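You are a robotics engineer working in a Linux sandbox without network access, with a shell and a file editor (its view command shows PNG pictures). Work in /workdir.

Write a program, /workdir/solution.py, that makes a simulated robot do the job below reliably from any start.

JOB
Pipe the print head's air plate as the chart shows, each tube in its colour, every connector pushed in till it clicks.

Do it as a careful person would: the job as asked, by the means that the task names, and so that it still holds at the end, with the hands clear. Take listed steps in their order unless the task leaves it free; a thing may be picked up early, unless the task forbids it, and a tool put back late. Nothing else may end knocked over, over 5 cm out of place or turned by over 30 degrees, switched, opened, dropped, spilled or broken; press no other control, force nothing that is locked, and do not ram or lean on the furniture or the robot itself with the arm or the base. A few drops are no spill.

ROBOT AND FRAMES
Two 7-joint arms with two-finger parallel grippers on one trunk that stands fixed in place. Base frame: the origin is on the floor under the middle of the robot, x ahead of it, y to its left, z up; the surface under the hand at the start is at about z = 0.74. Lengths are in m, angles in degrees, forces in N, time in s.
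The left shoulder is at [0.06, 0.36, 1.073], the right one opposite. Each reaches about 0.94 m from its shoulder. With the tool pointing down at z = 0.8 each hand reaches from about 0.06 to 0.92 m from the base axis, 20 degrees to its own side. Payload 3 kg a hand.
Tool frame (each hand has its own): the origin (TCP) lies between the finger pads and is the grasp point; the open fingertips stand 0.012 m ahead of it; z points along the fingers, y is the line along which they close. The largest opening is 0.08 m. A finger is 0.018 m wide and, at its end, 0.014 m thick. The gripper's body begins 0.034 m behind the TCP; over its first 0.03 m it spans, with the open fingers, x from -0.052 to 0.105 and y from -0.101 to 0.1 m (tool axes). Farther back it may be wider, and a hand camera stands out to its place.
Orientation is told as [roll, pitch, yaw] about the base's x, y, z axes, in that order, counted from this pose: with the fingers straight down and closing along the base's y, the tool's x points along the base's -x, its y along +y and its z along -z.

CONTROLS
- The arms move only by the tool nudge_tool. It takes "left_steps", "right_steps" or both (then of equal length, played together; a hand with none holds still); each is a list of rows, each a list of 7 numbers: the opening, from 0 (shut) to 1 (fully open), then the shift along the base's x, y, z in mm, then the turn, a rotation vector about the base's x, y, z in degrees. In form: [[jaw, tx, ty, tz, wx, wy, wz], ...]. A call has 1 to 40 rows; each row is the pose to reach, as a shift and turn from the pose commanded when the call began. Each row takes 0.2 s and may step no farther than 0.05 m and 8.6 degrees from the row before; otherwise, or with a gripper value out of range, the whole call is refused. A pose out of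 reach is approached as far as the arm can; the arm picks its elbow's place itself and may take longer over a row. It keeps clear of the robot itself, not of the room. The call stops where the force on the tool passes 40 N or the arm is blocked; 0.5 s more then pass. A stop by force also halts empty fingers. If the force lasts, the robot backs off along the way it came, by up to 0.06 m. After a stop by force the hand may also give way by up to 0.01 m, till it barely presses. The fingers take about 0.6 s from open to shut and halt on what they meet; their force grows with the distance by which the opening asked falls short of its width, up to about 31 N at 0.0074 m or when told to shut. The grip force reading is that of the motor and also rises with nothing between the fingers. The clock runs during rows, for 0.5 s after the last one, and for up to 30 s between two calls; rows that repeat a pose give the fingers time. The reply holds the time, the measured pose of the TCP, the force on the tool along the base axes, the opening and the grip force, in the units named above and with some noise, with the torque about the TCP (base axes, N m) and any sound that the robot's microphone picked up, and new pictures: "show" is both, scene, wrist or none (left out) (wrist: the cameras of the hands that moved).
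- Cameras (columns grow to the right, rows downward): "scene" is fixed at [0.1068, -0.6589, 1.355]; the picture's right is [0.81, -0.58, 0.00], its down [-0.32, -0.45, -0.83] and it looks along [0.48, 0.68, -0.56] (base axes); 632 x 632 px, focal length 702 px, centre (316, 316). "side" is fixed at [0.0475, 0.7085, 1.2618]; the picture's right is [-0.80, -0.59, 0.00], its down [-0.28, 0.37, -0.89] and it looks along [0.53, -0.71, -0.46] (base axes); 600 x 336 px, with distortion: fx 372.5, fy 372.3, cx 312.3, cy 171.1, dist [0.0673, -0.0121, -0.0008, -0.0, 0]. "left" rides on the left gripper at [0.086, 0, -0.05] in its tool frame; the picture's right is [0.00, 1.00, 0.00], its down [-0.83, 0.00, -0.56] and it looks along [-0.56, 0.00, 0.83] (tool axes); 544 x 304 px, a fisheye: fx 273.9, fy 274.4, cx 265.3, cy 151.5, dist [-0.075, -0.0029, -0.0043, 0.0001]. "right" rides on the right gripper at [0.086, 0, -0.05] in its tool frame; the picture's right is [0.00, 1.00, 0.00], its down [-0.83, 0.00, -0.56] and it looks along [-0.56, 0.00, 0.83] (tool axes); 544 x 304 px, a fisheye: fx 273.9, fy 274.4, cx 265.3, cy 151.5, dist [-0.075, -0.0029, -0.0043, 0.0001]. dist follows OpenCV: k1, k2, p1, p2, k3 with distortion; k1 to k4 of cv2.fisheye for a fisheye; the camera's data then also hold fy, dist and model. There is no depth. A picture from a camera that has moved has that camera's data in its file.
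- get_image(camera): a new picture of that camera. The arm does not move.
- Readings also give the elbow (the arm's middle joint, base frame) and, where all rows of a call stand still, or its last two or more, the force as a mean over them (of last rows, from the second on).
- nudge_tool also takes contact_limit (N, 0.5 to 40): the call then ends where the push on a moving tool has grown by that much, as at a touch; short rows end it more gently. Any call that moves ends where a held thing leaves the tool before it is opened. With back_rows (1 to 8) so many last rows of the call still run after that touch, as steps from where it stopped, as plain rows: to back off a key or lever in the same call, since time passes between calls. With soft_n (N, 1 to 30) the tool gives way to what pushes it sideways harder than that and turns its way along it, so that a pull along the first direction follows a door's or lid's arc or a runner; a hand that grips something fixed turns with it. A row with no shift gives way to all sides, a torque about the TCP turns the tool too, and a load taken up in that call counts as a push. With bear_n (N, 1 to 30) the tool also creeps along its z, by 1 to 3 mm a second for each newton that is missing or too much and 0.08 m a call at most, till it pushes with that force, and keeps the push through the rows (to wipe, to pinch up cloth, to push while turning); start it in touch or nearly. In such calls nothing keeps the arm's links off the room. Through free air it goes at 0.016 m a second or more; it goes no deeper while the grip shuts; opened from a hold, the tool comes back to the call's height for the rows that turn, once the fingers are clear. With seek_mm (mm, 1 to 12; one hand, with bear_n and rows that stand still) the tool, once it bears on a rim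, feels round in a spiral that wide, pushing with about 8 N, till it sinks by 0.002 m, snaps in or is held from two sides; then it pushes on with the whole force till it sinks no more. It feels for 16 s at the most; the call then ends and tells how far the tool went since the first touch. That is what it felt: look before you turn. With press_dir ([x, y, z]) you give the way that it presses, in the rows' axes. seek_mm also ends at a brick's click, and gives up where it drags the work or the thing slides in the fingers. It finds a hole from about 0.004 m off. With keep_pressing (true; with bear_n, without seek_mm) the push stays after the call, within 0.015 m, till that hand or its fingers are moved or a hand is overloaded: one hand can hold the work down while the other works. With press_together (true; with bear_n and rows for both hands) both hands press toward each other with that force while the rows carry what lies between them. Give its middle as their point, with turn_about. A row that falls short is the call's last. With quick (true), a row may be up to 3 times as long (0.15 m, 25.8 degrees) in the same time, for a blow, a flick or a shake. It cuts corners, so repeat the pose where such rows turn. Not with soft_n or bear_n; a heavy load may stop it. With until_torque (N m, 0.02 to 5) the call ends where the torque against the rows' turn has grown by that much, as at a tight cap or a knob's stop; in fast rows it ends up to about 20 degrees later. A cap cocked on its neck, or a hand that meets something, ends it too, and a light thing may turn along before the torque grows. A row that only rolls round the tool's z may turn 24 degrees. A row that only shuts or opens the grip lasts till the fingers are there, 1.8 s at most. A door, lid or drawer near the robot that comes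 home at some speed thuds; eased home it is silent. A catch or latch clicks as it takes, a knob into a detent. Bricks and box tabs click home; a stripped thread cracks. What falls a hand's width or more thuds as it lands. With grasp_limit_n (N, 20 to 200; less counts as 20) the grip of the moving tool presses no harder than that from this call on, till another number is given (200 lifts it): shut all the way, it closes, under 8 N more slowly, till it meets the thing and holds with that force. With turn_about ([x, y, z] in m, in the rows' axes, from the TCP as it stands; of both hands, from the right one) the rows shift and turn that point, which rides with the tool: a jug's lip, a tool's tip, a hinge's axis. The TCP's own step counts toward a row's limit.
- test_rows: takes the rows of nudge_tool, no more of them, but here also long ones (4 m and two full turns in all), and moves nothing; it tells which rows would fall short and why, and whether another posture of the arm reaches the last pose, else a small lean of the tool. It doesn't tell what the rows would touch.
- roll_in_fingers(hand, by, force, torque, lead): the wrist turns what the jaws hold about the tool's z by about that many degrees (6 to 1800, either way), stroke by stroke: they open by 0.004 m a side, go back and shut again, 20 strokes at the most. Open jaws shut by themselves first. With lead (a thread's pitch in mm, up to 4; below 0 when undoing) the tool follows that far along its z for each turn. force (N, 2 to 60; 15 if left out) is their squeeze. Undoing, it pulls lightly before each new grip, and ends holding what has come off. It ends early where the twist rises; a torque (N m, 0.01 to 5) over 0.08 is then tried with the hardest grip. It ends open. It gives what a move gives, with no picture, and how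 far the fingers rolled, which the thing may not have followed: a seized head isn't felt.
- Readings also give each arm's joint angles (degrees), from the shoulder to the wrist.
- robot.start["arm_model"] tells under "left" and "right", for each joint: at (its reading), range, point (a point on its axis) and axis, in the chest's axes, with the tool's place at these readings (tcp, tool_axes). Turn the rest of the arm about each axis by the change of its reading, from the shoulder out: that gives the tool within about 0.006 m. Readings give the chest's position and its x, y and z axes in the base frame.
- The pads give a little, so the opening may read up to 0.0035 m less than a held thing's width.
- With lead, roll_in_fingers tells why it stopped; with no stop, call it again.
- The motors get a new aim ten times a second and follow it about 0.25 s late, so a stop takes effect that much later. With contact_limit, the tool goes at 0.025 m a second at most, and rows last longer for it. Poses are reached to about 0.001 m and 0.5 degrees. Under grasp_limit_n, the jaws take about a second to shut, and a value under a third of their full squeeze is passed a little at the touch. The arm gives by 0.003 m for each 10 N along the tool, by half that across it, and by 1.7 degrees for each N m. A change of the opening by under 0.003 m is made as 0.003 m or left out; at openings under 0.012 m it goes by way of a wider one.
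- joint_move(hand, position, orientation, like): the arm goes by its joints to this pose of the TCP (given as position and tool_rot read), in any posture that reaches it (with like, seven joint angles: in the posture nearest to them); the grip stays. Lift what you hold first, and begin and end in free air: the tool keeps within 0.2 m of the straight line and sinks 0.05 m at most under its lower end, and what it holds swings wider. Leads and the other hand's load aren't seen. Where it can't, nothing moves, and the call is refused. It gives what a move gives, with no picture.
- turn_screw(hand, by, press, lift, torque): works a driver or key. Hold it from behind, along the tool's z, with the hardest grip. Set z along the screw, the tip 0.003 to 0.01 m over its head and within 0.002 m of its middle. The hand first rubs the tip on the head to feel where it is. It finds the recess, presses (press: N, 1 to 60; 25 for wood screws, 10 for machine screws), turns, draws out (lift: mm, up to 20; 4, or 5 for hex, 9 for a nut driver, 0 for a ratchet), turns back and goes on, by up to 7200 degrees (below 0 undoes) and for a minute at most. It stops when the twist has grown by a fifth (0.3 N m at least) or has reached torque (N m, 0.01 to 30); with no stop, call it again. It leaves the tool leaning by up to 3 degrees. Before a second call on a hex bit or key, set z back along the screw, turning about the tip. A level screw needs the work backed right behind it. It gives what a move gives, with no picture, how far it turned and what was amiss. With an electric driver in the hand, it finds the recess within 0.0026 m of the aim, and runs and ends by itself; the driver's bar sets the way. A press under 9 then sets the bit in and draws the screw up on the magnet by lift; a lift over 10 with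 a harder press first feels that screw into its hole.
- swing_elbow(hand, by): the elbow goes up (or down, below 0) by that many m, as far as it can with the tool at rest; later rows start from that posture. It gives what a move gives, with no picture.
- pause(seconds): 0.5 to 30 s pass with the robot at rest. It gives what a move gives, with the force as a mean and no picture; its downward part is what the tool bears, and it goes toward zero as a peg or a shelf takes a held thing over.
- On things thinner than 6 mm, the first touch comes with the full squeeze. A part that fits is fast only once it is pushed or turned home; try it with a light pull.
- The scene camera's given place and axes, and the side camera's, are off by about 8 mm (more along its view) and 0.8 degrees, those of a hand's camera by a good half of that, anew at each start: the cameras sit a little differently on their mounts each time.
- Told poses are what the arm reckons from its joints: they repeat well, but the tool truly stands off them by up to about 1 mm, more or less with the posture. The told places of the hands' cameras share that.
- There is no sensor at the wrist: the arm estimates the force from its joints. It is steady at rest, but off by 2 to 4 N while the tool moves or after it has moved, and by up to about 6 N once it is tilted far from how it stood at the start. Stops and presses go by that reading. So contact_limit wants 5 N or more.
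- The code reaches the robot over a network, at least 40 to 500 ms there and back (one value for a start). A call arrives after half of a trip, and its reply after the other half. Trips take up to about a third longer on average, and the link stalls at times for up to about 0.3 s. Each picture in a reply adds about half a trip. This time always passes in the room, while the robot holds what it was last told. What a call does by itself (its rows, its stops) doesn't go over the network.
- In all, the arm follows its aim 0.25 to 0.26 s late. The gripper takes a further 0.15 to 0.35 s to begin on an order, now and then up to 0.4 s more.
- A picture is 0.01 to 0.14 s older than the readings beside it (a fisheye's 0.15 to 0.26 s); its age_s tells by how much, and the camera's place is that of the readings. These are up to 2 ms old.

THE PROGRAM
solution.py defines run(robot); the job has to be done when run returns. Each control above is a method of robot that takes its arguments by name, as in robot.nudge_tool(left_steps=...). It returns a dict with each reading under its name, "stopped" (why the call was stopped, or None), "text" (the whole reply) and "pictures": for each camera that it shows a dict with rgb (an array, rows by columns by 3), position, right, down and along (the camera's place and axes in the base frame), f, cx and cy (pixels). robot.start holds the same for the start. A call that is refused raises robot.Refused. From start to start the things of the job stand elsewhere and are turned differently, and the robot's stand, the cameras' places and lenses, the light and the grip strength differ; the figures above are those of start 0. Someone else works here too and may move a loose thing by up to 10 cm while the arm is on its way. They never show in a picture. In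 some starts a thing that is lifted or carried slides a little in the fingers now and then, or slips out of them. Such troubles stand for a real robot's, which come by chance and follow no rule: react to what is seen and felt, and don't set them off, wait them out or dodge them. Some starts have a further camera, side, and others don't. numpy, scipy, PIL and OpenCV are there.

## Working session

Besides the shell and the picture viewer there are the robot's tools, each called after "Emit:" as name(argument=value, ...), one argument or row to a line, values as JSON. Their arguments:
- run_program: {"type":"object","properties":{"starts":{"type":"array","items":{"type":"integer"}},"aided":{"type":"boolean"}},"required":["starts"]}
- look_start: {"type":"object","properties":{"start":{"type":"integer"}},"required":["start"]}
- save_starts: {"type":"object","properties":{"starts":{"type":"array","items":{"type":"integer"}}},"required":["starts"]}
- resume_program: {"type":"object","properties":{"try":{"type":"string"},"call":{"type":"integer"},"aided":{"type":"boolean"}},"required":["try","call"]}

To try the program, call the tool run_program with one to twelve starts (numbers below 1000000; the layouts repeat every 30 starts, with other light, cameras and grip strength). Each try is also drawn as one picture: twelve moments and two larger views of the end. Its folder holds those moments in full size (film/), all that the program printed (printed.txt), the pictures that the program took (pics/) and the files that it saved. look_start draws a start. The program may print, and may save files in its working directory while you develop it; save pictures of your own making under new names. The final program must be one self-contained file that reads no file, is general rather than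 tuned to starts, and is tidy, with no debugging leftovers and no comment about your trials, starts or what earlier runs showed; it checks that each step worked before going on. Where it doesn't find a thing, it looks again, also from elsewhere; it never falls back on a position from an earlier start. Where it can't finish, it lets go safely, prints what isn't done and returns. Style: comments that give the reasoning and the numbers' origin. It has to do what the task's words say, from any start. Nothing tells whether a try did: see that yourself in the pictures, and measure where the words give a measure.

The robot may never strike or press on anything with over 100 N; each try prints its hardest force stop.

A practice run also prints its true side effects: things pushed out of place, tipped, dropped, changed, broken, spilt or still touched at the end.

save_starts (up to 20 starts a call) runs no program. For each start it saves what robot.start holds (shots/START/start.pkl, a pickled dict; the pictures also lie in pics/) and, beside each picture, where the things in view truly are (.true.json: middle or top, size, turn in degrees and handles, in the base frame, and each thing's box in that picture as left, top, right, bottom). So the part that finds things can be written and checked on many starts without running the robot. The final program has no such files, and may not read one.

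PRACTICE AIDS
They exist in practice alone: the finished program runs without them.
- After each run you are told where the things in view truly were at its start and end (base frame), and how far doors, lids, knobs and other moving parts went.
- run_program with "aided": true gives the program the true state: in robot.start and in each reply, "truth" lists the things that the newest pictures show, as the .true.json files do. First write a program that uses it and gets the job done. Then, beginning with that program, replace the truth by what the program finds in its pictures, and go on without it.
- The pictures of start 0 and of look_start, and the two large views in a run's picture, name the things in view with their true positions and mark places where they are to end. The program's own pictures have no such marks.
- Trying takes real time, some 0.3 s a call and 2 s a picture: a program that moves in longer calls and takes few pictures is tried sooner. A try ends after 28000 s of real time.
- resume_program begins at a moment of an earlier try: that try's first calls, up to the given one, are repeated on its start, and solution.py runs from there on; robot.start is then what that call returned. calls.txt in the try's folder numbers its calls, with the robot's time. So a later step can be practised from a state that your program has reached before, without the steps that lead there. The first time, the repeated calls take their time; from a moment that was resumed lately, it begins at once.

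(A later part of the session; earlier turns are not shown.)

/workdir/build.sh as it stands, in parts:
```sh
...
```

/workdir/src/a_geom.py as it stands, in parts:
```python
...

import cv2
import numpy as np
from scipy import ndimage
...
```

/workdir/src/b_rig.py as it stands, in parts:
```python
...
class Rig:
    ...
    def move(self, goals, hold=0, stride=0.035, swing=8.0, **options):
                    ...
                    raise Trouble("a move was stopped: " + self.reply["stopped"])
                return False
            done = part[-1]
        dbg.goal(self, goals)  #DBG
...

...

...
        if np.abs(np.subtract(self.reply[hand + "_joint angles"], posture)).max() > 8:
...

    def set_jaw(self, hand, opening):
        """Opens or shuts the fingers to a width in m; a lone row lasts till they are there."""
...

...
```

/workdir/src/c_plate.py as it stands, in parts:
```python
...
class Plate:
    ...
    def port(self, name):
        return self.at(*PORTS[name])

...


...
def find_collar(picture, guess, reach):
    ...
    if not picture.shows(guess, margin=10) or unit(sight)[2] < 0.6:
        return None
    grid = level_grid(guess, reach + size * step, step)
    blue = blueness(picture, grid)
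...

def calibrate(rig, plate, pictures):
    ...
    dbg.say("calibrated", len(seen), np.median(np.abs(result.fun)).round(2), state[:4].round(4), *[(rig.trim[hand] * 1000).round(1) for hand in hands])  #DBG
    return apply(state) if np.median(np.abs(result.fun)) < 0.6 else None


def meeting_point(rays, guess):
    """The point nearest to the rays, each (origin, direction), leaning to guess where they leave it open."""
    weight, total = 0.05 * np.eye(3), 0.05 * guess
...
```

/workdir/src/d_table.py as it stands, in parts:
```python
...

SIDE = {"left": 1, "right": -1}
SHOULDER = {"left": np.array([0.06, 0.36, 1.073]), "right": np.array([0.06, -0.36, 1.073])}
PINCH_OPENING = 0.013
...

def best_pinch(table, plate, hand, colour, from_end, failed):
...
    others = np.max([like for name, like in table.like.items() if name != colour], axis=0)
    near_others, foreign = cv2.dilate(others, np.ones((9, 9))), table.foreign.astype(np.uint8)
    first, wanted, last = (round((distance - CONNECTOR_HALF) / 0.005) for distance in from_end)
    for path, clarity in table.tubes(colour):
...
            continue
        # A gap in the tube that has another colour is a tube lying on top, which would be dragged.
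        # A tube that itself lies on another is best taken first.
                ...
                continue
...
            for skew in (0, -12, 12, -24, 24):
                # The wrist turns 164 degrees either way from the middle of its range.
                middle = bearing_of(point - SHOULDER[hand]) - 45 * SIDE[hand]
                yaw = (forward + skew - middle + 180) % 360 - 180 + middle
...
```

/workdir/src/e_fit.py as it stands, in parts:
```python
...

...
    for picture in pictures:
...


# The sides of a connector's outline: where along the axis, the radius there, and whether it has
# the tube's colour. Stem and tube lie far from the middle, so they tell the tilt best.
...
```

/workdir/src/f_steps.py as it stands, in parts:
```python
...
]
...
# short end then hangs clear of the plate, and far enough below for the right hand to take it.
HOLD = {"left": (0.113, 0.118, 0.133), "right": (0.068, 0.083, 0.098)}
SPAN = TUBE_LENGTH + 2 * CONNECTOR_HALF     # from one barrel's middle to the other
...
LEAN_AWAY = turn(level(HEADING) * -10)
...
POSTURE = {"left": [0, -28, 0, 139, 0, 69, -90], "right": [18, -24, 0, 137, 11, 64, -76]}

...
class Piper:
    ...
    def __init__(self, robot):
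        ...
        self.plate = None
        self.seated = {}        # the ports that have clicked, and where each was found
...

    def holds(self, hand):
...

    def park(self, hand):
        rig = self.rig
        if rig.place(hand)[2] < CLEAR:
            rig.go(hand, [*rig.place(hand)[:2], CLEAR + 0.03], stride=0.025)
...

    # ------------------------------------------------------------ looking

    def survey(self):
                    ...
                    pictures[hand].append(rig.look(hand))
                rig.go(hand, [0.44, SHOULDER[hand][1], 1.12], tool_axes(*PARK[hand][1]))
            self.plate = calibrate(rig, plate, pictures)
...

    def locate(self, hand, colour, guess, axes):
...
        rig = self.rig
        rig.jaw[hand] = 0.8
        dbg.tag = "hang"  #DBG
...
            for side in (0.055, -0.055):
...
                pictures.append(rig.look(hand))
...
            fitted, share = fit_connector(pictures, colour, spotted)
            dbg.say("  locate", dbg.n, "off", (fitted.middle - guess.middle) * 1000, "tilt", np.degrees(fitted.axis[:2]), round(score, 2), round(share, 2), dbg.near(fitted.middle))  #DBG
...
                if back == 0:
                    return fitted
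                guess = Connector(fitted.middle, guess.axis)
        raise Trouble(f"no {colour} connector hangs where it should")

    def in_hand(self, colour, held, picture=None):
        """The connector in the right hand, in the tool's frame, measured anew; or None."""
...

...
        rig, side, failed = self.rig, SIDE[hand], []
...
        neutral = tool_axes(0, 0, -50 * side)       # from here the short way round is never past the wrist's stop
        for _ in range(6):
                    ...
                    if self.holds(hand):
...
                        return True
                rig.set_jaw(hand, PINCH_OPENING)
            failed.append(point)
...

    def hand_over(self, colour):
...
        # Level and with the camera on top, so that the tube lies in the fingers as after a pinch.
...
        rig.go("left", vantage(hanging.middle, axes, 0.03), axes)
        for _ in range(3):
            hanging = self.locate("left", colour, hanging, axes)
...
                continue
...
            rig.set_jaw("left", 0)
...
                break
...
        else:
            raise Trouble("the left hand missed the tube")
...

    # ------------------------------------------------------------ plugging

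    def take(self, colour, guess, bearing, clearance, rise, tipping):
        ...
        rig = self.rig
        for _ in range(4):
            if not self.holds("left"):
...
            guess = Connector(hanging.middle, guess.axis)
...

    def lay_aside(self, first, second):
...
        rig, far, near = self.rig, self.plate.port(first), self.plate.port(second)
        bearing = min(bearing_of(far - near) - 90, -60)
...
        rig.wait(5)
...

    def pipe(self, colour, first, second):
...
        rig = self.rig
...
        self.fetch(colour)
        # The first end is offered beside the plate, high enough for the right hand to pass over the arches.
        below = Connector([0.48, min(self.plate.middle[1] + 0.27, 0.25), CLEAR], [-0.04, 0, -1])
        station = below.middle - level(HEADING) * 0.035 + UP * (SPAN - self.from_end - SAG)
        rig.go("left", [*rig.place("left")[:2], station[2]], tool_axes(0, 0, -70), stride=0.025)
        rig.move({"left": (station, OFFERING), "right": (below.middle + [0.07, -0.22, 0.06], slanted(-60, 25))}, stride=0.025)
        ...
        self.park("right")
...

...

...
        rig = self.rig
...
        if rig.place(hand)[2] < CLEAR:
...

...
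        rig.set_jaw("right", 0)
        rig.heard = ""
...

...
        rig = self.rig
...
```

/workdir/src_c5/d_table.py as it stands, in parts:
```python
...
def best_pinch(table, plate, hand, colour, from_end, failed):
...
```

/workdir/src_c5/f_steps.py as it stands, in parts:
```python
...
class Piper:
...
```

```bash
cd /workdir && cp -r src src_c5 && python3 - <<'E'
import re
def sub(f,a,b,n=1):
    s=open(f).read(); assert s.count(a)>=1,(f,a[:50]); open(f,'w').write(s.replace(a,b,n))
def between(f,a,b,new):
    s=open(f).read(); i=s.index(a); j=s.index(b,i) if b else len(s); open(f,'w').write(s[:i]+new+s[j:])
R='src/b_rig.py'; D='src/d_table.py'; E='src/e_fit.py'; F='src/f_steps.py'; C='src/c_plate.py'
between(R,'    def settle(','    def set_jaw','''    def settle(self, hand, place, orientation, posture):
        """Goes to a pose, and there to a known posture, from which the elbow wanders off move by move."""
        self.go(hand, place, tool_axes(*orientation))
        if np.abs(np.subtract(self.reply[hand + "_joint angles"], posture)).max() > 8:
            with contextlib.suppress(self.robot.Refused):
                self.take(self.robot.joint_move(hand=hand, position=place, orientation=orientation, like=posture))

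''')
sub('src/a_geom.py','import cv2\n','import contextlib\n\nimport cv2\n')
sub(C,'''        return self.at(*PORTS[name])
''','''        return self.at(*PORTS[name])

    def covers(self, point):
        return np.all(np.abs((point - self.middle) @ turn(UP * self.yaw))[:2] < (0.125, 0.175))
''')
sub(C,'< 0.6 else None\n\n\n\n','< 0.6 else None\n\n\n')
between(D,'def best_pinch','    others = np.max','''def best_pinch(table, plate, hand, colour, from_end, failed):
    """Where best to pinch a tube of the colour. from_end is the least, the best and the most distance
    from a barrel's middle; failed are points that did not work. The left hand has its camera on the
    side of the longer part, the right one on the other side. Gives the point, the hand's yaw, the
    tube's course round the point and that distance; or None."""
    best_cost, best = 80, None
''')
sub(D,'''    for path, clarity in table.tubes(colour):
''','''    for path, clarity in table.tubes(colour):
        if plate.covers(path[0]):
            continue
''')
sub(D,'forward = bearing_of(path[index - 2] - path[index + 2])','forward = bearing_of((path[index - 2] - path[index + 2]) * SIDE[hand])')
sub(D,'''bearing_of(point - SHOULDER[hand]) + (-45 if hand == "left" else 45)''','bearing_of(point - SHOULDER[hand]) - 45 * SIDE[hand]')
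sub(D,'SHOULDER = {','SIDE = {"left": 1, "right": -1}\nSHOULDER = {')
sub(E,'# The sides of a connector','''def spot_tube(pictures, colour, guess):
    """Where an upright tube passes the level of guess, within 3 cm of it; or None."""
    places, ridges = level_grid(guess, 0.03, 0.0005), []
    for picture in pictures:
        like, across = colour_map(picture, colour), unit(np.cross(UP, picture.eye - guess))
        middle, *sides = (picture.sample(places + across * aside, like) for aside in (0, -0.004, 0.004))
        ridges.append(middle - np.maximum(*sides))
    score = ndimage.gaussian_filter(np.min(ridges, axis=0), 2)
    dbg.say("  tube", dbg.n, (places.reshape(-1, 3)[score.argmax()] - guess) * 1000, score.max())  #DBG
    return places.reshape(-1, 3)[score.argmax()] if score.max() > 0.25 else None


# The sides of a connector''')
sub(F,'SIDE = {"left": 1, "right": -1}\n','')
sub(F,'"right": (0.043, 0.048, 0.078)}','"right": (0.068, 0.083, 0.098)}')
between(F,'HANDOVER = ','POSTURE = ','''HANDOVER = np.array([0.5, 0.0, 1.36])       # both hands reach it, and a tube hangs clear of the arches
PASSING = -110      # the bearing from the left hand to the right one there; it suits both wrists' ranges
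PARK = {"left": ([0.46, 0.36, 1.12], [0, 0, -90]), "right": ([0.46, -0.2, 1.12], [0, -10, 90])}
''')
sub(F,'''and where each was found
''','''and where each was found
        self.from_end = 0       # how far from a barrel's middle the tube is held
        self.origin = {}        # where each hand last found a tube
''')
between(F,'    def park(','    # ------------------------------------------------------------ looking','''    def park(self, hand):
        rig = self.rig
        if rig.place(hand)[2] < CLEAR:
            rig.go(hand, [*rig.place(hand)[:2], CLEAR + 0.03], stride=0.025)
        rig.settle(hand, *PARK[hand], POSTURE[hand])

''')
sub(F,'1.12], PARK[hand][1])','1.12], tool_axes(*PARK[hand][1]))')
sub(F,'station[2]], PARK["left"][1], stride','station[2]], tool_axes(0, 0, -70), stride')
between(F,'    def locate(','    def in_hand','''    def locate(self, hand, colour, guess, axes):
        """A hanging connector near guess, from two pictures of a hand so turned. If it doesn't show,
        the hand looks again from farther back, and against another background."""
        rig = self.rig
        rig.jaw[hand] = 0.8
        dbg.tag = "hang"  #DBG
        for swing, back in ((0, 0.0), (0, 0.05), (0, 0.0), (-20, 0.05), (-20, 0.0)):
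            turned, pictures = turn(UP * swing) @ axes, []
            for side in (0.055, -0.055):
                rig.go(hand, vantage(guess.middle, turned, back) + turned[:, 1] * side, turned, hold=2)
                pictures.append(rig.look(hand))
            spotted, score = spot_connector(pictures, colour, guess, 0.04 + back)
            fitted, share = fit_connector(pictures, colour, spotted)
            dbg.say("  locate", dbg.n, "off", (fitted.middle - guess.middle) * 1000, "tilt", np.degrees(fitted.axis[:2]), round(score, 2), round(share, 2), dbg.near(fitted.middle))  #DBG
            if score > 0.35 and share > 0.55:
                if back == 0:
                    return fitted
                guess = Connector(fitted.middle, guess.axis)
        raise Trouble(f"no {colour} connector hangs where it should")

''')
between(F,'    def pinch(','        neutral = ','''    def pinch(self, hand, colour, spot):
        """Looks for a tube of the colour round a spot on that hand's side of the plate, and lifts it.
        Tells whether one lay there."""
        rig, side, failed = self.rig, SIDE[hand], []
        middle = np.r_[self.plate.at(spot[0], spot[1] * side)[:2], TABLE]
''')
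sub(F,'''                return None
            point, yaw, course, from_end = choice''','''                return False
            point, yaw, course, self.from_end = choice''')
sub(F,'''                        return from_end
''','''                        self.origin[hand] = point
                        return True
''')
between(F,'    def hand_over(','    # ------------------------------------------------------------ plugging','''    def hand_over(self, colour):
        """The right hand holds a tube at or near one end; the left one takes it near the other."""
        rig, across = self.rig, level(PASSING)
        rig.go("right", [HANDOVER[0], rig.place("right")[1], HANDOVER[2]], stride=0.025)
        rig.go("right", HANDOVER, slanted(PASSING, 0), stride=0.025)
        # From a held barrel the tube first rises, so it hangs higher and farther out.
        out, down = (0.07, SPAN - 0.1) if self.holds_barrel() else (0.035, SPAN - SAG - self.from_end)
        hanging = Connector(HANDOVER - across * out - UP * down, -UP)
        # Level and with the camera on top, so that the tube lies in the fingers as after a pinch.
        axes = slanted(PASSING + 180, 90) @ turn([0, 0, 180])
        rig.go("left", vantage(hanging.middle, axes, 0.06), tool_axes(0, 0, -20))
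        rig.go("left", vantage(hanging.middle, axes, 0.03), axes)
        for _ in range(3):
            hanging = self.locate("left", colour, hanging, axes)
            point, pictures = hanging.middle + UP * HOLD["left"][1], []
            dbg.tag = "tube"  #DBG
            for side in (-0.035, 0.035):
                rig.go("left", point - across * 0.06 - UP * 0.02 + axes[:, 1] * side, axes, hold=2)
                pictures.append(rig.look("left"))
            point = spot_tube(pictures, colour, point)
            if point is None:
                continue
            rig.jaw["left"] = 0.4
            rig.go("left", point - across * 0.05, axes)
            rig.go("left", point - across * 0.002, axes, stride=0.015, hold=2)
            rig.set_jaw("left", 0)
            rig.look("left"); dbg.state(rig, "  handed")  #DBG
            if self.holds("left"):
                break
            rig.set_jaw("left", 0.05)
            rig.go("left", point - across * 0.06)
        else:
            raise Trouble("the left hand missed the tube")
        self.from_end = HOLD["left"][1]
        # The hands swap roles like a see-saw, so that the right one's end is not let fall or kinked.
        pivot, chord = np.cross(UP, across), HANDOVER - point
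        for share in np.linspace(0.2, 1, 5):
            place, tipped = point + UP * 0.05 * share, turn(pivot * 80 * share)
            rig.move({"left": (place, tipped @ axes),
                      "right": (place + turn(pivot * 130 * share) @ chord, tipped @ slanted(PASSING, 0))}, stride=0.03)
        dbg.tag = "seesaw"; rig.look("left"); rig.look("right"); dbg.state(rig, "  seesaw")  #DBG
        rig.set_jaw("right", 0.04)
        rig.go("right", rig.place("right") + across * 0.06, stride=0.02)
        self.park("right")
        rig.go("left", place + [0, 0.1, 0], tool_axes(0, 0, 0), stride=0.025)

    def fetch(self, colour):
        """Gets a tube into the left hand, unless it has one."""
        # The tubes lie 0.2 to 0.45 m to the sides of the plate's middle.
        for spot in ((0, 0.32), (0.12, 0.25), (-0.08, 0.25), (0, 0.46)):
            for hand in SIDE:
                if not any(map(self.holds, SIDE)) and not self.pinch(hand, colour, spot):
                    self.park(hand)
        if self.holds("right"):
            self.hand_over(colour)
        if not self.holds("left"):
            raise Trouble(f"no {colour} tube was found")

    def put_down(self, hand):
        """Lays the hand's tube where there has been room for one. Going sideways as it goes down,
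        the hand leaves both ends trailing."""
        rig, side = self.rig, SIDE[hand]
        spot = self.origin.get(hand, self.plate.at(0, 0.32 * side))
        spot = np.array([np.clip(spot[0], self.plate.middle[0] - 0.05, 0.65), self.plate.middle[1] + 0.42 * side, TABLE])
        axes = tool_axes(0, 0, 0)
        rig.go(hand, [*rig.place(hand)[:2], 1.28], stride=0.025)
        rig.go(hand, axes=tool_axes(0, 0, -50 * side))
        rig.go(hand, spot + [0, -0.17 * side, 0.5], axes, stride=0.025)
        rig.go(hand, spot + [0, -0.17 * side, 0.3], stride=0.025)
        rig.go(hand, spot + UP * 0.03, stride=0.005, contact_limit=10)
        self.let_go(hand)

''')
sub(F,'''            hanging = self.locate("right", colour, guess, slanted(bearing, 25))''','''            # Black shows only against the table, not against the floor.
            hanging = self.locate("right", colour, guess, slanted(-105 if colour == "black" else bearing, 25))''')
sub(F,'''        for _ in range(4):
            # Black''','''        for _ in range(4):
            if not self.holds("left"):
                raise Trouble("the tube slipped out")
            # Black''')
between(F,'    def lay_aside(','        # The first end is offered','''    def lay_aside(self, first, second):
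        """Lays a finished arch over to the left with the gripper's body; left upright, it would sag
        over the next ports. It springs back unless it is held down for some seconds."""
        rig, far, near = self.rig, self.plate.port(first), self.plate.port(second)
        bearing = min(bearing_of(far - near) - 90, -60)
        # At that height the fingertips pass 25 mm over the fitted connectors, and they go down
        # between the valves and the cylinders.
        middle = (far + near) / 2 + UP * 0.075
        start, end = middle + level(bearing) * 0.11 + UP * 0.02, middle + (far - near) * 0.12 - level(bearing) * 0.08
        rig.jaw["right"] = 0.02
        rig.go("right", start, slanted(bearing, 0), stride=0.025)
        rig.go("right", end, stride=0.015)
        rig.go("right", end - UP * 0.045, stride=0.005, contact_limit=10)
        rig.wait(5)
        dbg.leans(self, "pressed")  #DBG
        rig.go("right", end, stride=0.015)
        rig.go("right", start, stride=0.02)

    def pipe(self, colour, first, second):
        """Fits one tube, from whatever an earlier go at it has left."""
        rig = self.rig
        for name in (first, second):
            if name in self.seated:
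                self.unplug(name)
        self.fetch(colour)
''')
sub(F,'UP * (SPAN - from_end - SAG)','UP * (SPAN - self.from_end - SAG)')
between(F,'        dbg.tag = "done"',None,'''        dbg.tag = "done"; rig.look("right"); dbg.leans(self, "done")  #DBG

    # ------------------------------------------------------------ when a step fails

    def let_go(self, hand):
        """Opens a hand, feels its way out and parks it."""
        rig = self.rig
        rig.set_jaw(hand, 0.025)
        if rig.place(hand)[2] < CLEAR + 0.2:
            rig.go(hand, rig.place(hand) - rig.axes(hand)[:, 2] * 0.05, stride=0.005, contact_limit=15)
        if rig.place(hand)[2] < CLEAR:
            rig.go(hand, [*rig.place(hand)[:2] + [0, 0.06 * SIDE[hand]], CLEAR + 0.03], stride=0.005, contact_limit=15)
        self.park(hand)

    def unplug(self, name):
        """Pulls out the one fitted end of a tube and lifts the tube by it. That is the surest way
        to get hold of a tube whose other end lies somewhere on the plate."""
        rig, bearing = self.rig, APPROACH[name]
        axes = slanted(bearing, SLANT)
        place = self.seated[name] - UP * SEAT - axes @ upright_grip(SLANT).along(CONNECTOR_HALF)
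        rig.jaw["right"] = 0.3
        rig.go("right", place + level(bearing) * 0.04 + UP * 0.14, axes, stride=0.025)
        rig.go("right", place + level(bearing) * 0.03 + UP * 0.02, stride=0.01)
        rig.go("right", place, axes, stride=0.004, contact_limit=10, hold=2)
        rig.set_jaw("right", 0)
        rig.heard = ""
        if self.holds_barrel():
            rig.go("right", place + UP * 0.022, stride=0.001, contact_limit=35)
        dbg.state(rig, "  unplug " + rig.heard)  #DBG
        if "pop" not in rig.heard:
            raise Trouble(f"the connector does not come out of {name}")
        del self.seated[name]
        if not rig.go("right", place + UP * 0.4, stride=0.005, contact_limit=15):
            raise Trouble("the tube is caught")

    def recover(self, ports, afresh):
        """Frees the hands after a failed step. One keeps the tube if that is nowhere plugged in,
        unless it is to be picked up afresh."""
        rig = self.rig
        holding = [hand for hand in SIDE if self.holds(hand) and not self.seated.keys() & ports]
        if "right" in holding and rig.place("right")[2] < CLEAR:
            rise = UP * (CLEAR - rig.place("right")[2])
            rig.move({hand: (rig.place(hand) + rise, None) for hand in holding}, stride=0.005, contact_limit=30)
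        for hand in SIDE:
            if hand not in holding[:1]:
                self.let_go(hand)
        if holding and afresh:
            self.put_down(holding[0])

    def missing(self):
        return [tube for tube in CHART if not self.seated.keys() >= set(tube[1:])]

    def work(self):
        """Fits the tubes in turn, with up to four goes at each."""
        self.survey()
        goes = dict.fromkeys(CHART, 0)
        while tube := next((tube for tube in self.missing() if goes[tube] < 4), None):
            goes[tube] += 1
            dbg.state(self.rig, f"== {tube[1]}")  #DBG
            try:
                self.pipe(*tube)
            except Trouble as trouble:
                print(f"{tube[1]} to {tube[2]}: {trouble}")
                dbg.say("TROUBLE", trouble); dbg.state(self.rig, ""); dbg.scene(self.rig, "trouble")  #DBG
                self.recover(tube[1:], afresh=goes[tube] % 2 == 0)


def run(robot):
    piper = Piper(robot)
    try:
        piper.work()
    except Trouble as trouble:
        print(trouble)
        dbg.say("FATAL", trouble); dbg.state(piper.rig, "")  #DBG
    for colour, first, second in piper.missing():
        print(f"not done: the {colour} tube from {first} to {second}")
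    dbg.scene(piper.rig, "end")  #DBG
''')
E
./build.sh && sed -i 's/def settle(s,h,q): .*/def settle(s,h,p,o,q): s.go(h,p,tool_axes(*o)); s.q[h]=step_to(h,q,*fk(h,s.q[h]))/; s/for n in(.say.,.state.,.scene.,.held.)/core.spot_tube=lambda p,c,g:g\nfor n in("say","state","scene","held","leans")/; s/p.seated={}; dbg.tube/p.seated={}; p.origin={}; dbg.tube/; s/-90 if hand==.left. else 90,None/-90,None/' dry.py && python3 -c "import dry; dry.report((0,1,4,6),gapmin=.010,qmin=5,foremin=.21)"
```

```text
  pinch:788 right q7 (-6, '0:2B') 0:2B 0:3A
  pinch:794 right q7 (-13, '0:2B') 0:2B 0:3A
  pinch:796 right q7 (-14, '0:2B') 0:2B 0:3A
  pinch:800 right q7 (-10, '0:2B') 0:2B 0:3A
  locate:747 right q4 (-6, '2:P') 2:P
  plug:965 right q4 (1, '2:2B') 2:2B
  plug:973 right q4 (5, '2:2B') 2:2B
```

```bash
cd /workdir && python3 - <<'E'
from off import *
import json
pl=pickle.load(open('plates.pkl','rb')); out=[]
for s in range(30):
    T={}
    for f in glob.glob(f'shots/{s}/**/*.true.json',recursive=True):
        for x in json.load(open(f))['things']: T[(x['name'],*np.round(x['centre'],3))]=x
    con=[x for x in T.values() if 'connector' in x['name']]
    for x in T.values():
        c=np.array(x['centre'])
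        if 'air tube' in x['name'] and c[1]<pl[s][1]:
            k=sorted([np.array(y['centre']) for y in con if y['name'].split()[0]==x['name'].split()[0]],key=lambda p:np.linalg.norm(p-c))[:2]
            if len(k)<2: continue
            m=(k[0]+k[1])/2; b=bearing_of(m-c); p=m+unit(c-m)*.083; mid=bearing_of(p-SHOULDER['right'])+45
            out.append((round(mid-(b-180)),round(b),round(m[1]-pl[s][1],2),round(m[0]-pl[s][0],2)))
o=np.array(out); print(len(o)); print(np.percentile(o,[0,5,25,50,75,95,100],axis=0).round(2))
E
```

```text
60
[[ 8.3000e+01  6.1000e+01 -3.2000e-01 -1.9000e-01]
 [ 9.3700e+01  6.5000e+01 -3.1000e-01 -1.6000e-01]
 [ 1.1000e+02  7.6750e+01 -2.9000e-01 -1.2000e-01]
 [ 1.2750e+02  8.9000e+01 -2.7000e-01 -6.0000e-02]
 [ 1.4125e+02  1.0400e+02 -2.6000e-01 -2.0000e-02]
 [ 1.5325e+02  1.2105e+02 -2.4000e-01  0.0000e+00]
 [ 1.7600e+02  1.2400e+02 -2.2000e-01  2.0000e-02]]
```

```bash
cd /workdir && python3 - <<'E'
import pickle
pickle.dump({tuple(pickle.load(open(f'shots/{s}/start.pkl','rb'))['right_position']):s for s in range(30)},open('starts.pkl','wb'))
E
cat > exp.py <<'E'
_run=run
def once(name,fault,when=lambda *a,**k:True):
    f=getattr(Piper,name); done=[]
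    def g(s,*a,**k):
        if not done and when(*a,**k): done.append(1); dbg.say('FAULT',name); fault(s)
        return f(s,*a,**k)
    setattr(Piper,name,g)
def drop(hand):
    def f(s): s.rig.set_jaw(hand,.02); s.rig.wait(1); raise Trouble('injected')
    return f
def fail(s): raise Trouble('injected')
def run(robot):
    n=pickle.load(open('/workdir/starts.pkl','rb')).get(tuple(robot.start['right_position']))
    if n==7:
        CHART[:]=CHART[1:3]; f=Piper.pinch; Piper.pinch=lambda s,h,*a:h=='right' and f(s,h,*a)
    if n==2: CHART[:]=CHART[1:2]; once('plug',drop('left'))
    if n==15: CHART[:]=CHART[:1]; once('take',drop('left'),lambda c,g,b,*a:b==-80)
    if n==3: CHART[:]=CHART[1:2]; once('take',fail); once('take',fail)
    _run(robot)
E
./build.sh exp.py; python3 -c "import pickle; print(len(pickle.load(open('/workdir/starts.pkl','rb'))))"
```

```text
30
```

Emit:
run_program(
  starts=[7,2,15,3],
  aided=true,
)

```text
start 7: the program ran to its end; ended at 448 s after 235 calls; force stops 0; side effects: none; picture: runs/025_start7/film.png
truly, at the start (base frame, m): black air tube middle [0.463, 0.202, 0.743]; black tube connector middle [0.461, 0.097, 0.746], turned 29.0 degrees; black tube connector middle [0.5, 0.104, 0.746], turned 180.0 degrees; green air tube middle [0.726, 0.204, 0.744]; green tube connector middle [0.749, 0.103, 0.746], turned 27.0 degrees; green tube connector middle [0.787, 0.117, 0.746], turned 26.0 degrees; orange air tube middle [0.665, 0.173, 0.745]; orange tube connector middle [0.636, 0.072, 0.746], turned -6.0 degrees; orange tube connector middle [0.676, 0.069, 0.746], turned -1.0 degrees; green air tube middle [0.474, -0.526, 0.743]; green tube connector middle [0.485, -0.422, 0.746], turned 11.0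 degrees; green tube connector middle [0.523, -0.434, 0.746], turned 152.0 degrees; orange air tube middle [0.562, -0.518, 0.743]; orange tube connector middle [0.587, -0.417, 0.746], turned 78.0 degrees; orange tube connector middle [0.623, -0.434, 0.746], turned -6.0 degrees; green air tube middle [0.601, 0.171, 0.743]
truly, at the end (base frame, m): black air tube middle [0.463, 0.202, 0.743]; black tube connector middle [0.461, 0.097, 0.746], turned 29.0 degrees; black tube connector middle [0.5, 0.104, 0.746], turned 180.0 degrees; green air tube middle [0.726, 0.204, 0.744]; green tube connector middle [0.749, 0.103, 0.746], turned 27.0 degrees; green tube connector middle [0.787, 0.117, 0.746], turned 26.0 degrees; orange air tube middle [0.665, 0.173, 0.745]; orange tube connector middle [0.636, 0.072, 0.746], turned -6.0 degrees; orange tube connector middle [0.676, 0.069, 0.746], turned -1.0 degrees; green air tube middle [0.612, -0.07, 0.873]; green tube connector middle [0.706, -0.01, 0.81], turned 78.0 degrees; green tube connector middle [0.58, -0.193, 0.81], turned 136.0 degrees; orange air tube middle [0.602, -0.104, 0.884]; orange tube connector middle [0.543, -0.193, 0.81], turned -93.0 degrees; orange tube connector middle [0.707, -0.074, 0.809], turned -112.0 degrees; green air tube middle [0.601, 0.171, 0.743]

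start 2: the program ran to its end; ended at 486 s after 245 calls; force stops 0; side effects: none; picture: runs/025_start2/film.png
truly, at the start (base frame, m): black air tube middle [0.371, 0.271, 0.743]; black tube connector middle [0.331, 0.174, 0.746], turned 8.0 degrees; black tube connector middle [0.37, 0.166, 0.746], turned 158.0 degrees; green air tube middle [0.663, 0.336, 0.745]; green tube connector middle [0.624, 0.243, 0.746], turned -29.0 degrees; green tube connector middle [0.663, 0.234, 0.747], turned -38.0 degrees; orange air tube middle [0.557, 0.268, 0.743]; orange tube connector middle [0.526, 0.168, 0.746], turned 16.0 degrees; orange tube connector middle [0.566, 0.165, 0.746], turned 12.0 degrees; green air tube middle [0.423, -0.457, 0.743]; green tube connector middle [0.407, -0.354, 0.746], turned 26.0 degrees; green tube connector middle [0.447, -0.355, 0.746], turned 166.0 degrees; orange air tube middle [0.544, -0.439, 0.743]; orange tube connector middle [0.488, -0.35, 0.746], turned 124.0 degrees; orange tube connector middle [0.526, -0.336, 0.746], turned 39.0 degrees; green air tube middle [0.452, 0.302, 0.743]
truly, at the end (base frame, m): black air tube middle [0.371, 0.271, 0.743]; black tube connector middle [0.331, 0.174, 0.746], turned 8.0 degrees; black tube connector middle [0.37, 0.166, 0.746], turned 158.0 degrees; green air tube middle [0.514, 0.024, 0.879]; green tube connector middle [0.48, -0.093, 0.81], turned -55.0 degrees; green tube connector middle [0.606, 0.09, 0.809], turned -123.0 degrees; orange air tube middle [0.563, 0.267, 0.743]; orange tube connector middle [0.526, 0.167, 0.747], turned 2.0 degrees; orange tube connector middle [0.566, 0.165, 0.746], turned 8.0 degrees; green air tube middle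 [0.423, -0.457, 0.743]; green tube connector middle [0.407, -0.354, 0.746], turned 26.0 degrees; green tube connector middle [0.447, -0.355, 0.746], turned 166.0 degrees; orange air tube middle [0.544, -0.439, 0.743]; orange tube connector middle [0.488, -0.35, 0.746], turned 124.0 degrees; orange tube connector middle [0.526, -0.336, 0.746], turned 39.0 degrees; green air tube middle [0.507, 0.318, 0.76]
SQUEEGEE DOWN to 1A: injected
SQUEEGEE DOWN to 1A: the stem did not find SQUEEGEE DOWN

start 15: the program ran to its end; ended at 465 s after 238 calls; force stops 0; side effects: none; picture: runs/025_start15/film.png
truly, at the start (base frame, m): black air tube middle [0.309, 0.187, 0.744]; black tube connector middle [0.275, 0.088, 0.746], turned 166.0 degrees; black tube connector middle [0.315, 0.084, 0.746], turned 172.0 degrees; green air tube middle [0.628, 0.303, 0.743]; green tube connector middle [0.572, 0.215, 0.746], turned -3.0 degrees; green tube connector middle [0.609, 0.2, 0.746], turned 148.0 degrees; orange air tube middle [0.493, 0.308, 0.743]; orange tube connector middle [0.476, 0.205, 0.746], turned 30.0 degrees; orange tube connector middle [0.516, 0.207, 0.746], turned 30.0 degrees; green air tube middle [0.367, -0.423, 0.743]; green tube connector middle [0.366, -0.318, 0.746], turned 18.0 degrees; green tube connector middle [0.405, -0.326, 0.746], turned 159.0 degrees; orange air tube middle [0.459, -0.443, 0.743]; orange tube connector middle [0.438, -0.34, 0.746], turned 103.0 degrees; orange tube connector middle [0.478, -0.34, 0.746], turned 19.0 degrees; green air tube middle [0.356, 0.265, 0.743]
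truly, at the end (base frame, m): black air tube middle [0.395, 0.307, 0.749]; black tube connector middle [0.503, 0.274, 0.747], turned 20.0 degrees; black tube connector middle [0.397, 0.226, 0.747], turned 112.0 degrees; green air tube middle [0.628, 0.303, 0.743]; green tube connector middle [0.572, 0.215, 0.746], turned -3.0 degrees; green tube connector middle [0.609, 0.2, 0.746], turned 148.0 degrees; orange air tube middle [0.493, 0.308, 0.743]; orange tube connector middle [0.476, 0.205, 0.747], turned 69.0 degrees; orange tube connector middle [0.517, 0.207, 0.747], turned 161.0 degrees; green air tube middle [0.367, -0.423, 0.743]; green tube connector middle [0.366, -0.318, 0.746], turned 18.0 degrees; green tube connector middle [0.405, -0.326, 0.746], turned 159.0 degrees; orange air tube middle [0.459, -0.443, 0.743]; orange tube connector middle [0.438, -0.34, 0.746], turned 103.0 degrees; orange tube connector middle [0.478, -0.34, 0.746], turned 19.0 degrees; green air tube middle [0.356, 0.265, 0.743]
AIR to P: injected
AIR to P: no black connector hangs where it should
AIR to P: no black connector hangs where it should
AIR to P: no black connector hangs where it should
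not done: the black tube from AIR to P

start 3: the program ran to its end; ended at 400 s after 177 calls; force stops 1, the hardest at 57 N; side effects: none; picture: runs/025_start3/film.png
truly, at the start (base frame, m): black air tube middle [0.468, 0.395, 0.743]; black tube connector middle [0.436, 0.296, 0.746], turned 12.0 degrees; black tube connector middle [0.476, 0.291, 0.746], turned 163.0 degrees; green air tube middle [0.756, 0.37, 0.743]; green tube connector middle [0.711, 0.275, 0.746], turned 4.0 degrees; green tube connector middle [0.75, 0.265, 0.746], turned 155.0 degrees; orange air tube middle [0.654, 0.419, 0.743]; orange tube connector middle [0.63, 0.317, 0.746], turned 25.0 degrees; orange tube connector middle [0.669, 0.316, 0.746], turned 25.0 degrees; green air tube middle [0.558, -0.347, 0.744]; green tube connector middle [0.52, -0.243, 0.746], turned 18.0 degrees; green tube connector middle [0.561, -0.25, 0.747], turned -159.0 degrees; orange air tube middle [0.608, -0.335, 0.744]; orange tube connector middle [0.6, -0.234, 0.746], turned 169.0 degrees; orange tube connector middle [0.642, -0.232, 0.746], turned 169.0 degrees; green air tube middle [0.588, 0.404, 0.743]
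truly, at the end (base frame, m): black air tube middle [0.468, 0.395, 0.743]; black tube connector middle [0.436, 0.296, 0.746], turned 10.0 degrees; black tube connector middle [0.476, 0.291, 0.746], turned 160.0 degrees; green air tube middle [0.756, 0.37, 0.743]; green tube connector middle [0.711, 0.275, 0.746], turned 4.0 degrees; green tube connector middle [0.75, 0.265, 0.746], turned 155.0 degrees; orange air tube middle [0.649, 0.419, 0.743]; orange tube connector middle [0.628, 0.318, 0.747], turned 113.0 degrees; orange tube connector middle [0.669, 0.316, 0.746], turned 18.0 degrees; green air tube middle [0.558, -0.347, 0.744]; green tube connector middle [0.52, -0.243, 0.747], turned 28.0 degrees; green tube connector middle [0.561, -0.25, 0.747], turned -148.0 degrees; orange air tube middle [0.608, -0.335, 0.744]; orange tube connector middle [0.599, -0.234, 0.746], turned 171.0 degrees; orange tube connector middle [0.641, -0.232, 0.747], turned 169.0 degrees; green air tube middle [0.429, -0.202, 0.761]
SQUEEGEE DOWN to 1A: injected
SQUEEGEE DOWN to 1A: injected
SQUEEGEE DOWN to 1A: a move was stopped: stopped in row 2 (right hand): the force on the tool passed its limit at 57 N (the readings are from after the stop); the commanded pose is now the measured one
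SQUEEGEE DOWN to 1A: the left hand missed the tube
not done: the green tube from SQUEEGEE DOWN to 1A
```

```bash
cd /workdir && for s in 7 2 15 3; do echo "## $s"; ./lg.sh 025_start$s | sed 's/ l \[[^]]*\] \[[^]]*\] r \[[^]]*\] \[[^]]*\]//g; s/call [0-9]* OFF right 0.008[0-9]* [^|]*|//g'; done
```

```text
## 7
== SQUEEGEE DOWN call 24 t 45.4|best right green 0.0 [0.462,-0.5,0.744] -110.2901 0.083|over -1.0 0.9184|call 34 66.6 STOP r10 changed by as much as was |locate 45 off [-2.0,-0.2,-10.4] tilt [0.9,-3.7] 0.99 0.88 tilt 3|tube 49 [5.0,11.5,0.0] 0.7535|handed call 53 t 104.4|seesaw call 60 t 111.9|locate 71 off [-15.0,-0.9,0.5] tilt [-11.6,-4.8] 0.99 0.92 tilt 13|held 75 [10.3,-6.2]|port SQUEEGEE DOWN 2 [-0.532,-0.329,0.173]|held 83 [10.2,-5.8] tip [-0.6,0.1,1.9] |call 85 160.9 STOP r5 sank ['snap']|held 85 [10.2,-5.8] tip [0.2,0.5,-10.3] snap|locate 95 off [7.6,-11.3,0.2] tilt [-8.9,-5.1] 0.99 0.9 tilt 10|held 99 [7.8,-5.8]|port 1A 2 [-0.603,0.643,-0.219]|held 112 [7.8,-5.8] tip [0.3,0.0,1.7] |call 113 211.2 STOP r5 sank ['snap']|held 113 [7.8,-5.8] tip [-0.3,0.4,-9.9] snap|LEAN 121 pressed 1A:51/23|LEAN 128 done 1A:46/62
== SQUEEGEE UP call 128 t 242.4|best right orange 0.0 [0.591,-0.508,0.744] -109.4504 0.083|over 0.0 0.7806|call 138 264.4 STOP r9 contact|locate 149 off [3.8,-1.7,-13.6] tilt [-2.0,-2.7] 1.0 0.9 tilt 3|tube 153 [2.0,10.5,0.0] 0.764|handed call 157 t 305.5|seesaw call 164 t 312.5|locate 175 off [-8.5,-3.7,2.3] tilt [-6.0,-12.6] 0.99 0.93 tilt 15|held 179 [10.6,-6.6]|call 180 SHORT left  (row 1: the arm would meet the other arm; short by 0.013 m and 0.0 degrees)|call 180 OFF right 0.2649 59.5 [-6,33,52,95,10,74,-66]|call 180 OFF left 0.2959 0.4 [33,-32,-3,137,32,43,-142]|port SQUEEGEE UP 2 [-0.47,0.033,0.096]|held 187 [10.6,-5.8] tip [-0.018,-0.109,1.334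] |call 189 361.2 STOP r5 sank ['snap']|held 189 [10.6,-5.8] tip [0.5,0.8,-10.0] snap|locate 199 off [7.2,-9.1,3.9] tilt [-7.5,-8.9] 1.0 0.88 tilt 12|held 203 [6.9,-4.7]|port 1B 2 [-0.035,0.205,0.275]|held 216 [7.0,-3.7] tip [0.0,-0.5,2.2] |call 217 412.5 STOP r5 sank|held 217 [7.0,-3.7] tip [-0.2,-1.0,-6.8] |call 219 416.5 STOP r14 changed by as much as was  ['snap']|held 219 [7.0,-3.7] tip [-0.1,-0.8,-10.0] snap|LEAN 227 pressed 1A:52/28 1B:51/32|LEAN 234 done 1A:45/64 1B:38/89|
## 2
== SQUEEGEE DOWN call 23 t 42.9|best left green 0.0 [0.429,0.312,0.744] -78.1613 0.118|over 0.5 0.8951|locate 42 off [-3.9,-9.1,-0.5] tilt [-2.4,0.5] 1.0 0.94 |held 46 [8.6,-5.1] |FAULT plug|TROUBLE injected|call 48 t 88.3|call 51 93.4 STOP  ['thud']
== SQUEEGEE DOWN call 51 t 93.4|call 52 SHORT right (row 11: the arm is stretched; short by 0.012 m and 0.0 degrees)|call 52 OFF right 0.0817 0 [30,46,28,29,24,106,-58]|locate 59 off [-45.7,-44.8,-17.1] tilt [4.6,-3.5] 0.93 0.95 |tube 63 [-12.0,14.0,0.0] 0.7975|handed call 67 t 120.2|seesaw call 74 t 128.6|locate 85 off [-6.3,-15.9,-14.7] tilt [-13.9,-5.3] 0.97 0.88 |held 89 [13.8,-8.3] |locate 95 off [-6.5,0.2,-4.2] tilt [-16.3,-3.4] 0.98 0.94 |held 99 [-2.8,-4.0] |locate 105 off [1.0,-1.6,1.1] tilt [-3.4,-19.7] 0.97 0.57 |held 109 [10.8,-4.0] |port SQUEEGEE DOWN 2 [-0.345,-0.663,-0.491]|held 117 [11.2,-4.0] tip [0.2,0.0,2.8]  |call 119 208.9 STOP r5 sank|held 119 [11.2,-4.0] tip [-2.0,6.6,-19.1]  |held 124 [11.7,-4.0] tip [0.4,-2.9,2.7]  |call 126 225.3 STOP r5 sank|held 126 [11.7,-4.0] tip [-4.8,5.0,-19.7]  |held 131 [12.2,-4.0] tip [2.8,-4.7,2.3]  |call 133 241.5 STOP r5 sank|held 133 [12.2,-4.0] tip [0.2,3.9,-20.0]  |held 138 [12.5,-4.0] tip [2.4,-8.3,2.0]  |call 140 258.1 STOP r5 sank|held 140 [12.5,-4.0] tip [7.1,-6.1,-20.2]  |held 145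 [12.7,-4.0] tip [0.1,-6.2,1.9]  |call 147 273.9 STOP r5 sank|held 147 [12.7,-4.0] tip [-2.8,2.7,-20.6]  |TROUBLE the stem did not find SQUEEGEE DOWN|call 150 t 277.6
== SQUEEGEE DOWN call 168 t 340.6|best left green 0.25 [0.68,0.352,0.744] -114.6579 0.123|over 0.0 0.8387|locate 187 off [-8.7,-10.5,-2.5] tilt [-2.3,0.6] 1.0 0.88 tilt 3|held 191 [9.4,-5.9]|port SQUEEGEE DOWN 2 [-0.204,-0.846,-0.401]|held 199 [9.6,-5.9] tip [0.6,0.4,2.3] |call 201 405.6 STOP r5 sank ['snap']|held 201 [9.6,-5.9] tip [0.5,0.8,-10.5] snap|locate 211 off [3.6,-4.2,-0.7] tilt [-8.6,-2.1] 1.0 0.92 tilt 9|held 215 [8.9,-5.5]|port 1A 2 [0.426,-0.973,-0.163]|held 228 [8.8,-5.1] tip [-0.1,-0.3,2.5] |call 229 452.9 STOP r5 sank ['snap']|held 229 [8.8,-5.1] tip [-0.1,0.5,-10.4] snap|LEAN 237 pressed 1A:49/25|LEAN 244 done 1A:39/83|
## 15
== AIR call 24 t 44.0|best left black -1.0 [0.293,0.201,0.744] -100.4103 0.118|over -0.5 0.7707|locate 43 off [-3.6,-6.6,-0.2] tilt [-0.156,0.476] 0.78 0.83 tilt 2|held 47 [9.0,-4.4]|port AIR 2 [-0.084,-0.083,0.493]|call 55 SHORT left  (row 3: the arm would meet the other arm; short by 0.004 m and 0.0 degrees)|call 55 OFF right 0.0065 0.1 [24,22,20,132,63,32,-130]|call 55 OFF left 0.0109 0.2 [11,-17,27,150,79,25,-185]|held 55 [9.0,-4.7] tip [0.6,-0.2,8.5] |call 56 SHORT left  (row 1: the arm would meet the other arm; short by 0.018 m and 0.0 degrees)|call 56 OFF left 0.018 0 [11,-17,27,150,79,25,-185]|call 57 104.8 STOP r5 sank ['snap']|held 57 [9.0,-4.7] tip [-0.1,0.2,-10.4] snap|FAULT take|TROUBLE injected|call 65 t 120.3|call 69 128.5 STOP  ['thud']
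== AIR call 75 t 141.8|call 80 158.0 STOP  ['pop']|unplug pop call 80 t 158.0|locate 90 off [-29.5,46.9,29.1] tilt [-0.149,-0.11] 0.36 0.33 |locate 94 off [-51.9,-44.9,-12.4] tilt [8.6,-1.8] 0.69 0.95 tilt 9|locate 98 off [0.542,0.823,0.192] tilt [8.5,-2.9] 0.73 0.92 tilt 9|tube 102 [-26.0,13.0,0.0] 0.4863|handed call 106 t 209.9|seesaw call 113 t 219.5|locate 125 off [-5.9,2.9,14.2] tilt [-5.3,-4.1] 0.42 0.31 tilt 52|locate 129 off [-7.2,-3.8,15.0] tilt [-2.5,25.0] 0.38 0.59 tilt 52|locate 133 off [-4.9,-3.4,4.1] tilt [-2.1,16.4] 0.37 0.42 tilt 52|locate 137 off [-1.4,-2.5,1.3] tilt [-34.6,-25.6] 0.49 0.83 tilt 52|locate 141 off [-2.0,5.8,-0.9] tilt [-0.9,-3.3] 0.4 0.49 tilt 52|TROUBLE no black connector hangs where it should|call 141 t 262.1
== AIR call 157 t 314.4|best left black -1.0 [0.43,0.356,0.744] -13.5125 0.118|over -0.5 0.706|locate 176 off [-5.9,-1.4,10.8] tilt [-9.8,-4.5] 0.41 0.31 tilt 49|locate 180 off [-35.5,-80.8,79.7] tilt [-1.9,-6.4] 0.43 0.34 |locate 184 off [-4.8,-2.8,10.5] tilt [-6.0,-0.5] 0.41 0.26 tilt 49|locate 188 off [-5.1,-6.4,11.4] tilt [-17.7,-11.0] 0.46 0.54 tilt 49|locate 192 off [-6.1,-0.9,10.3] tilt [-11.7,-7.0] 0.41 0.48 tilt 49|TROUBLE no black connector hangs where it should|call 192 t 369.2
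== AIR call 197 t 378.7|locate 204 off [-4.1,-0.0,9.5] tilt [-1.6,6.3] 0.4 0.32 tilt 49|locate 208 off [-5.1,-4.7,10.1] tilt [-9.1,17.8] 0.31 0.48 tilt 49|locate 212 off [-4.7,-1.1,9.7] tilt [-2.6,4.8] 0.4 0.35 tilt 49|locate 216 off [-5.4,-5.9,10.7] tilt [-19.7,-12.6] 0.45 0.53 tilt 49|locate 220 off [-5.2,0.7,10.0] tilt [-12.0,-7.4] 0.42 0.54 tilt 49|TROUBLE no black connector hangs where it should|call 220 t 411.6|
## 3
call 7 SHORT right (row 8: the arm is stretched; short by 0.016 m and 6.0 degrees)|call 7 OFF right 0.0164 5.8 [32,67,11,33,4,101,34]
== SQUEEGEE DOWN call 23 t 44.2|best left green 0.0 [0.57,0.418,0.744] -95.4102 0.118|over 0.0 0.9213|FAULT take|TROUBLE injected|call 38 t 76.5
== SQUEEGEE DOWN call 42 t 84.3|FAULT take|TROUBLE injected|call 45 t 93.1
== SQUEEGEE DOWN call 61 t 145.3|best left green 0.0 [0.534,0.389,0.744] -64.1044 0.118|over 1.0 0.9172|locate 80 off [3.1,-15.2,5.9] tilt [4.8,-25.5] 0.94 0.91 |call 82 SHORT right (row 4: the arm would meet the other arm; short by 0.01 m and 0.0 degrees)|call 82 OFF right 0.0205 0.1 [27,63,56,40,-25,102,-47]|locate 88 off [0.53,0.039,0.806] tilt [3.8,-23.1] 0.95 0.89 |held 92 [6.0,-2.5] |port SQUEEGEE DOWN 2 [-0.565,-0.572,-0.091]|held 100 [6.0,-5.2] tip [0.7,-0.6,1.7]  |call 102 221.7 STOP r5 sank ['snap']|held 102 [6.0,-5.2] tip [-0.8,-1.0,-9.7] snap |call 104 225.8 STOP r7 contact|call 105 OFF right 0.0141 2.5 [0,80,68,62,-52,60,-44]|call 106 228.7 STOP r2 passed its limit at 57 N (t|TROUBLE a move was stopped: stopped in row 2 (right hand): passed its limit at 57 N (the readings are from after the stop); the commanded pose is now |call 106 t 228.7|call 109 OFF left 0.0049 0 [31,18,-32,109,63,55,-193]
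== SQUEEGEE DOWN call 116 t 257.8|call 121 275.9 STOP  ['pop']|unplug pop call 121 t 275.9|locate 131 off [-33.6,-53.7,31.2] tilt [14.3,2.9] 0.25 0.48 |locate 135 off [-51.1,-74.7,28.3] tilt [7.6,-4.2] 0.97 0.85 |locate 139 off [1.0,2.5,0.5] tilt [6.9,-4.0] 0.98 0.89 |tube 143 [-30.0,-30.0,0.0] 0.0|locate 147 off [-0.162,-0.293,0.418] tilt [7.0,-4.0] 0.99 0.84 |tube 151 [-30.0,-30.0,0.0] 0.0|locate 155 off [-0.215,0.489,-0.549] tilt [7.0,-3.4] 1.0 0.85 |tube 159 [-30.0,-30.0,0.0] 0.0|TROUBLE the left hand missed the tube|call 159 t 343.1|call 176 399.0 STOP  ['thud, thud']|
```

```bash
cd /workdir && grep -A1 "TROUBLE a move" runs/025_start3/log.txt | tail -1; python3 - <<'E'
import pickle
for n in (78,86,92,95,97):
    r=pickle.load(open(f'/workdir/runs/025_start3/p{n:03d}.pkl','rb'))['reply']; print(n,r['right_position'],r['right_tool_rot'],r['right_joint angles'],r['right_elbow'])
import glob
for f in sorted(glob.glob('/workdir/runs/025_start7/p18[0-4].pkl'))[:1]: print(pickle.load(open(f,'rb'))['reply']['text'][:600])
E
sed -n '179,181p' runs/025_start7/calls.txt; Y=0 python3 v4.py 3 025_start3:80,107,135 025_start7:53,59,60 025_start15:125,137,176; python3 - <<'E'
import cv2,numpy as np,glob
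a=cv2.imread('/workdir/v/a.png'); s=[cv2.imread(glob.glob(f'/workdir/runs/{r}')[0]) for r in('025_start3/s107*','025_start7/s235*','025_start7/s227*')]
s=np.hstack([cv2.resize(x[60:532,60:604],(544,472)) for x in s]); cv2.imwrite('/workdir/v/a.png',np.vstack([a[:,:1632],s]))
E
```

```text
 call 106 t 228.7 real 393 l [0.726,0.221,0.996] [42,-1,-156] op 0.0029 q [32,24,-30,107,68,52,-195] r [0.678,0.134,0.87] [4,-21,95] op 0.022 q [0,78,68,62,-52,63,-44]
78 [0.4623, 0.1707, 1.0938] [0.1, -25.2, 119.9] [30.0, 16.7, 19.4, 97.8, 21.4, 60.0, -81.4] [0.1889, -0.2539, 1.3529]
86 [0.4657, 0.1553, 1.0996] [0.0, -24.9, 120.2] [-16.6, 41.1, 79.2, 99.4, -20.5, 60.5, -56.7] [0.2931, -0.3451, 1.3012]
92 [0.4912, 0.2365, 1.0417] [22.6, -12.8, 106.9] [24.6, 70.6, 76.0, 38.7, -41.8, 103.3, -42.8] [0.3038, -0.161, 1.1591]
95 [0.7369, 0.17, 0.9057] [0.1, -36.9, 59.9] [1.8, 77.7, 62.6, 63.3, -63.8, 35.3, -2.8] [0.374, -0.277, 1.103]
97 [0.6751, 0.2051, 0.9048] [-0.3, -37.0, 60.4] [2.0, 73.0, 60.2, 73.3, -69.9, 31.6, 9.7] [0.3708, -0.277, 1.1262]
clock: 348.6
left_position: [0.7585, -0.0464, 1.0888]
left_tool_rot: [41.9, 0.1, -155.2]
left_ft_force: [0.0, -2.0, 1.0]
left_mean force: [0.3, -1.73, 0.31]
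left_ft_torque: [0.26, -0.15, -0.17]
left_opening: 0.0026
left_grasp_force: 42.1
left_joint angles: [31.6, 33.2, -5.7, 80.0, 44.6, 40.1, -155.6]
left_elbow: [0.27, 0.24, 1.293]
right_position: [0.7352, -0.0972, 0.9089]
right_tool_rot: [0.0, -37.2, 60.1]
right_ft_force: [1.3, 0.2, -0.9]
right_mean force: [0.67, 0.78, -0.47]
right_ft_torque: [0.02, 0.07, 0.21]
right_opening: 0.0118
right_grasp_force: 41.5
right_joint angles: [-14.0, 40.3, 37
179 342.6 s get_image
180 343.7 s nudge_tool
181 348.6 s nudge_tool
```

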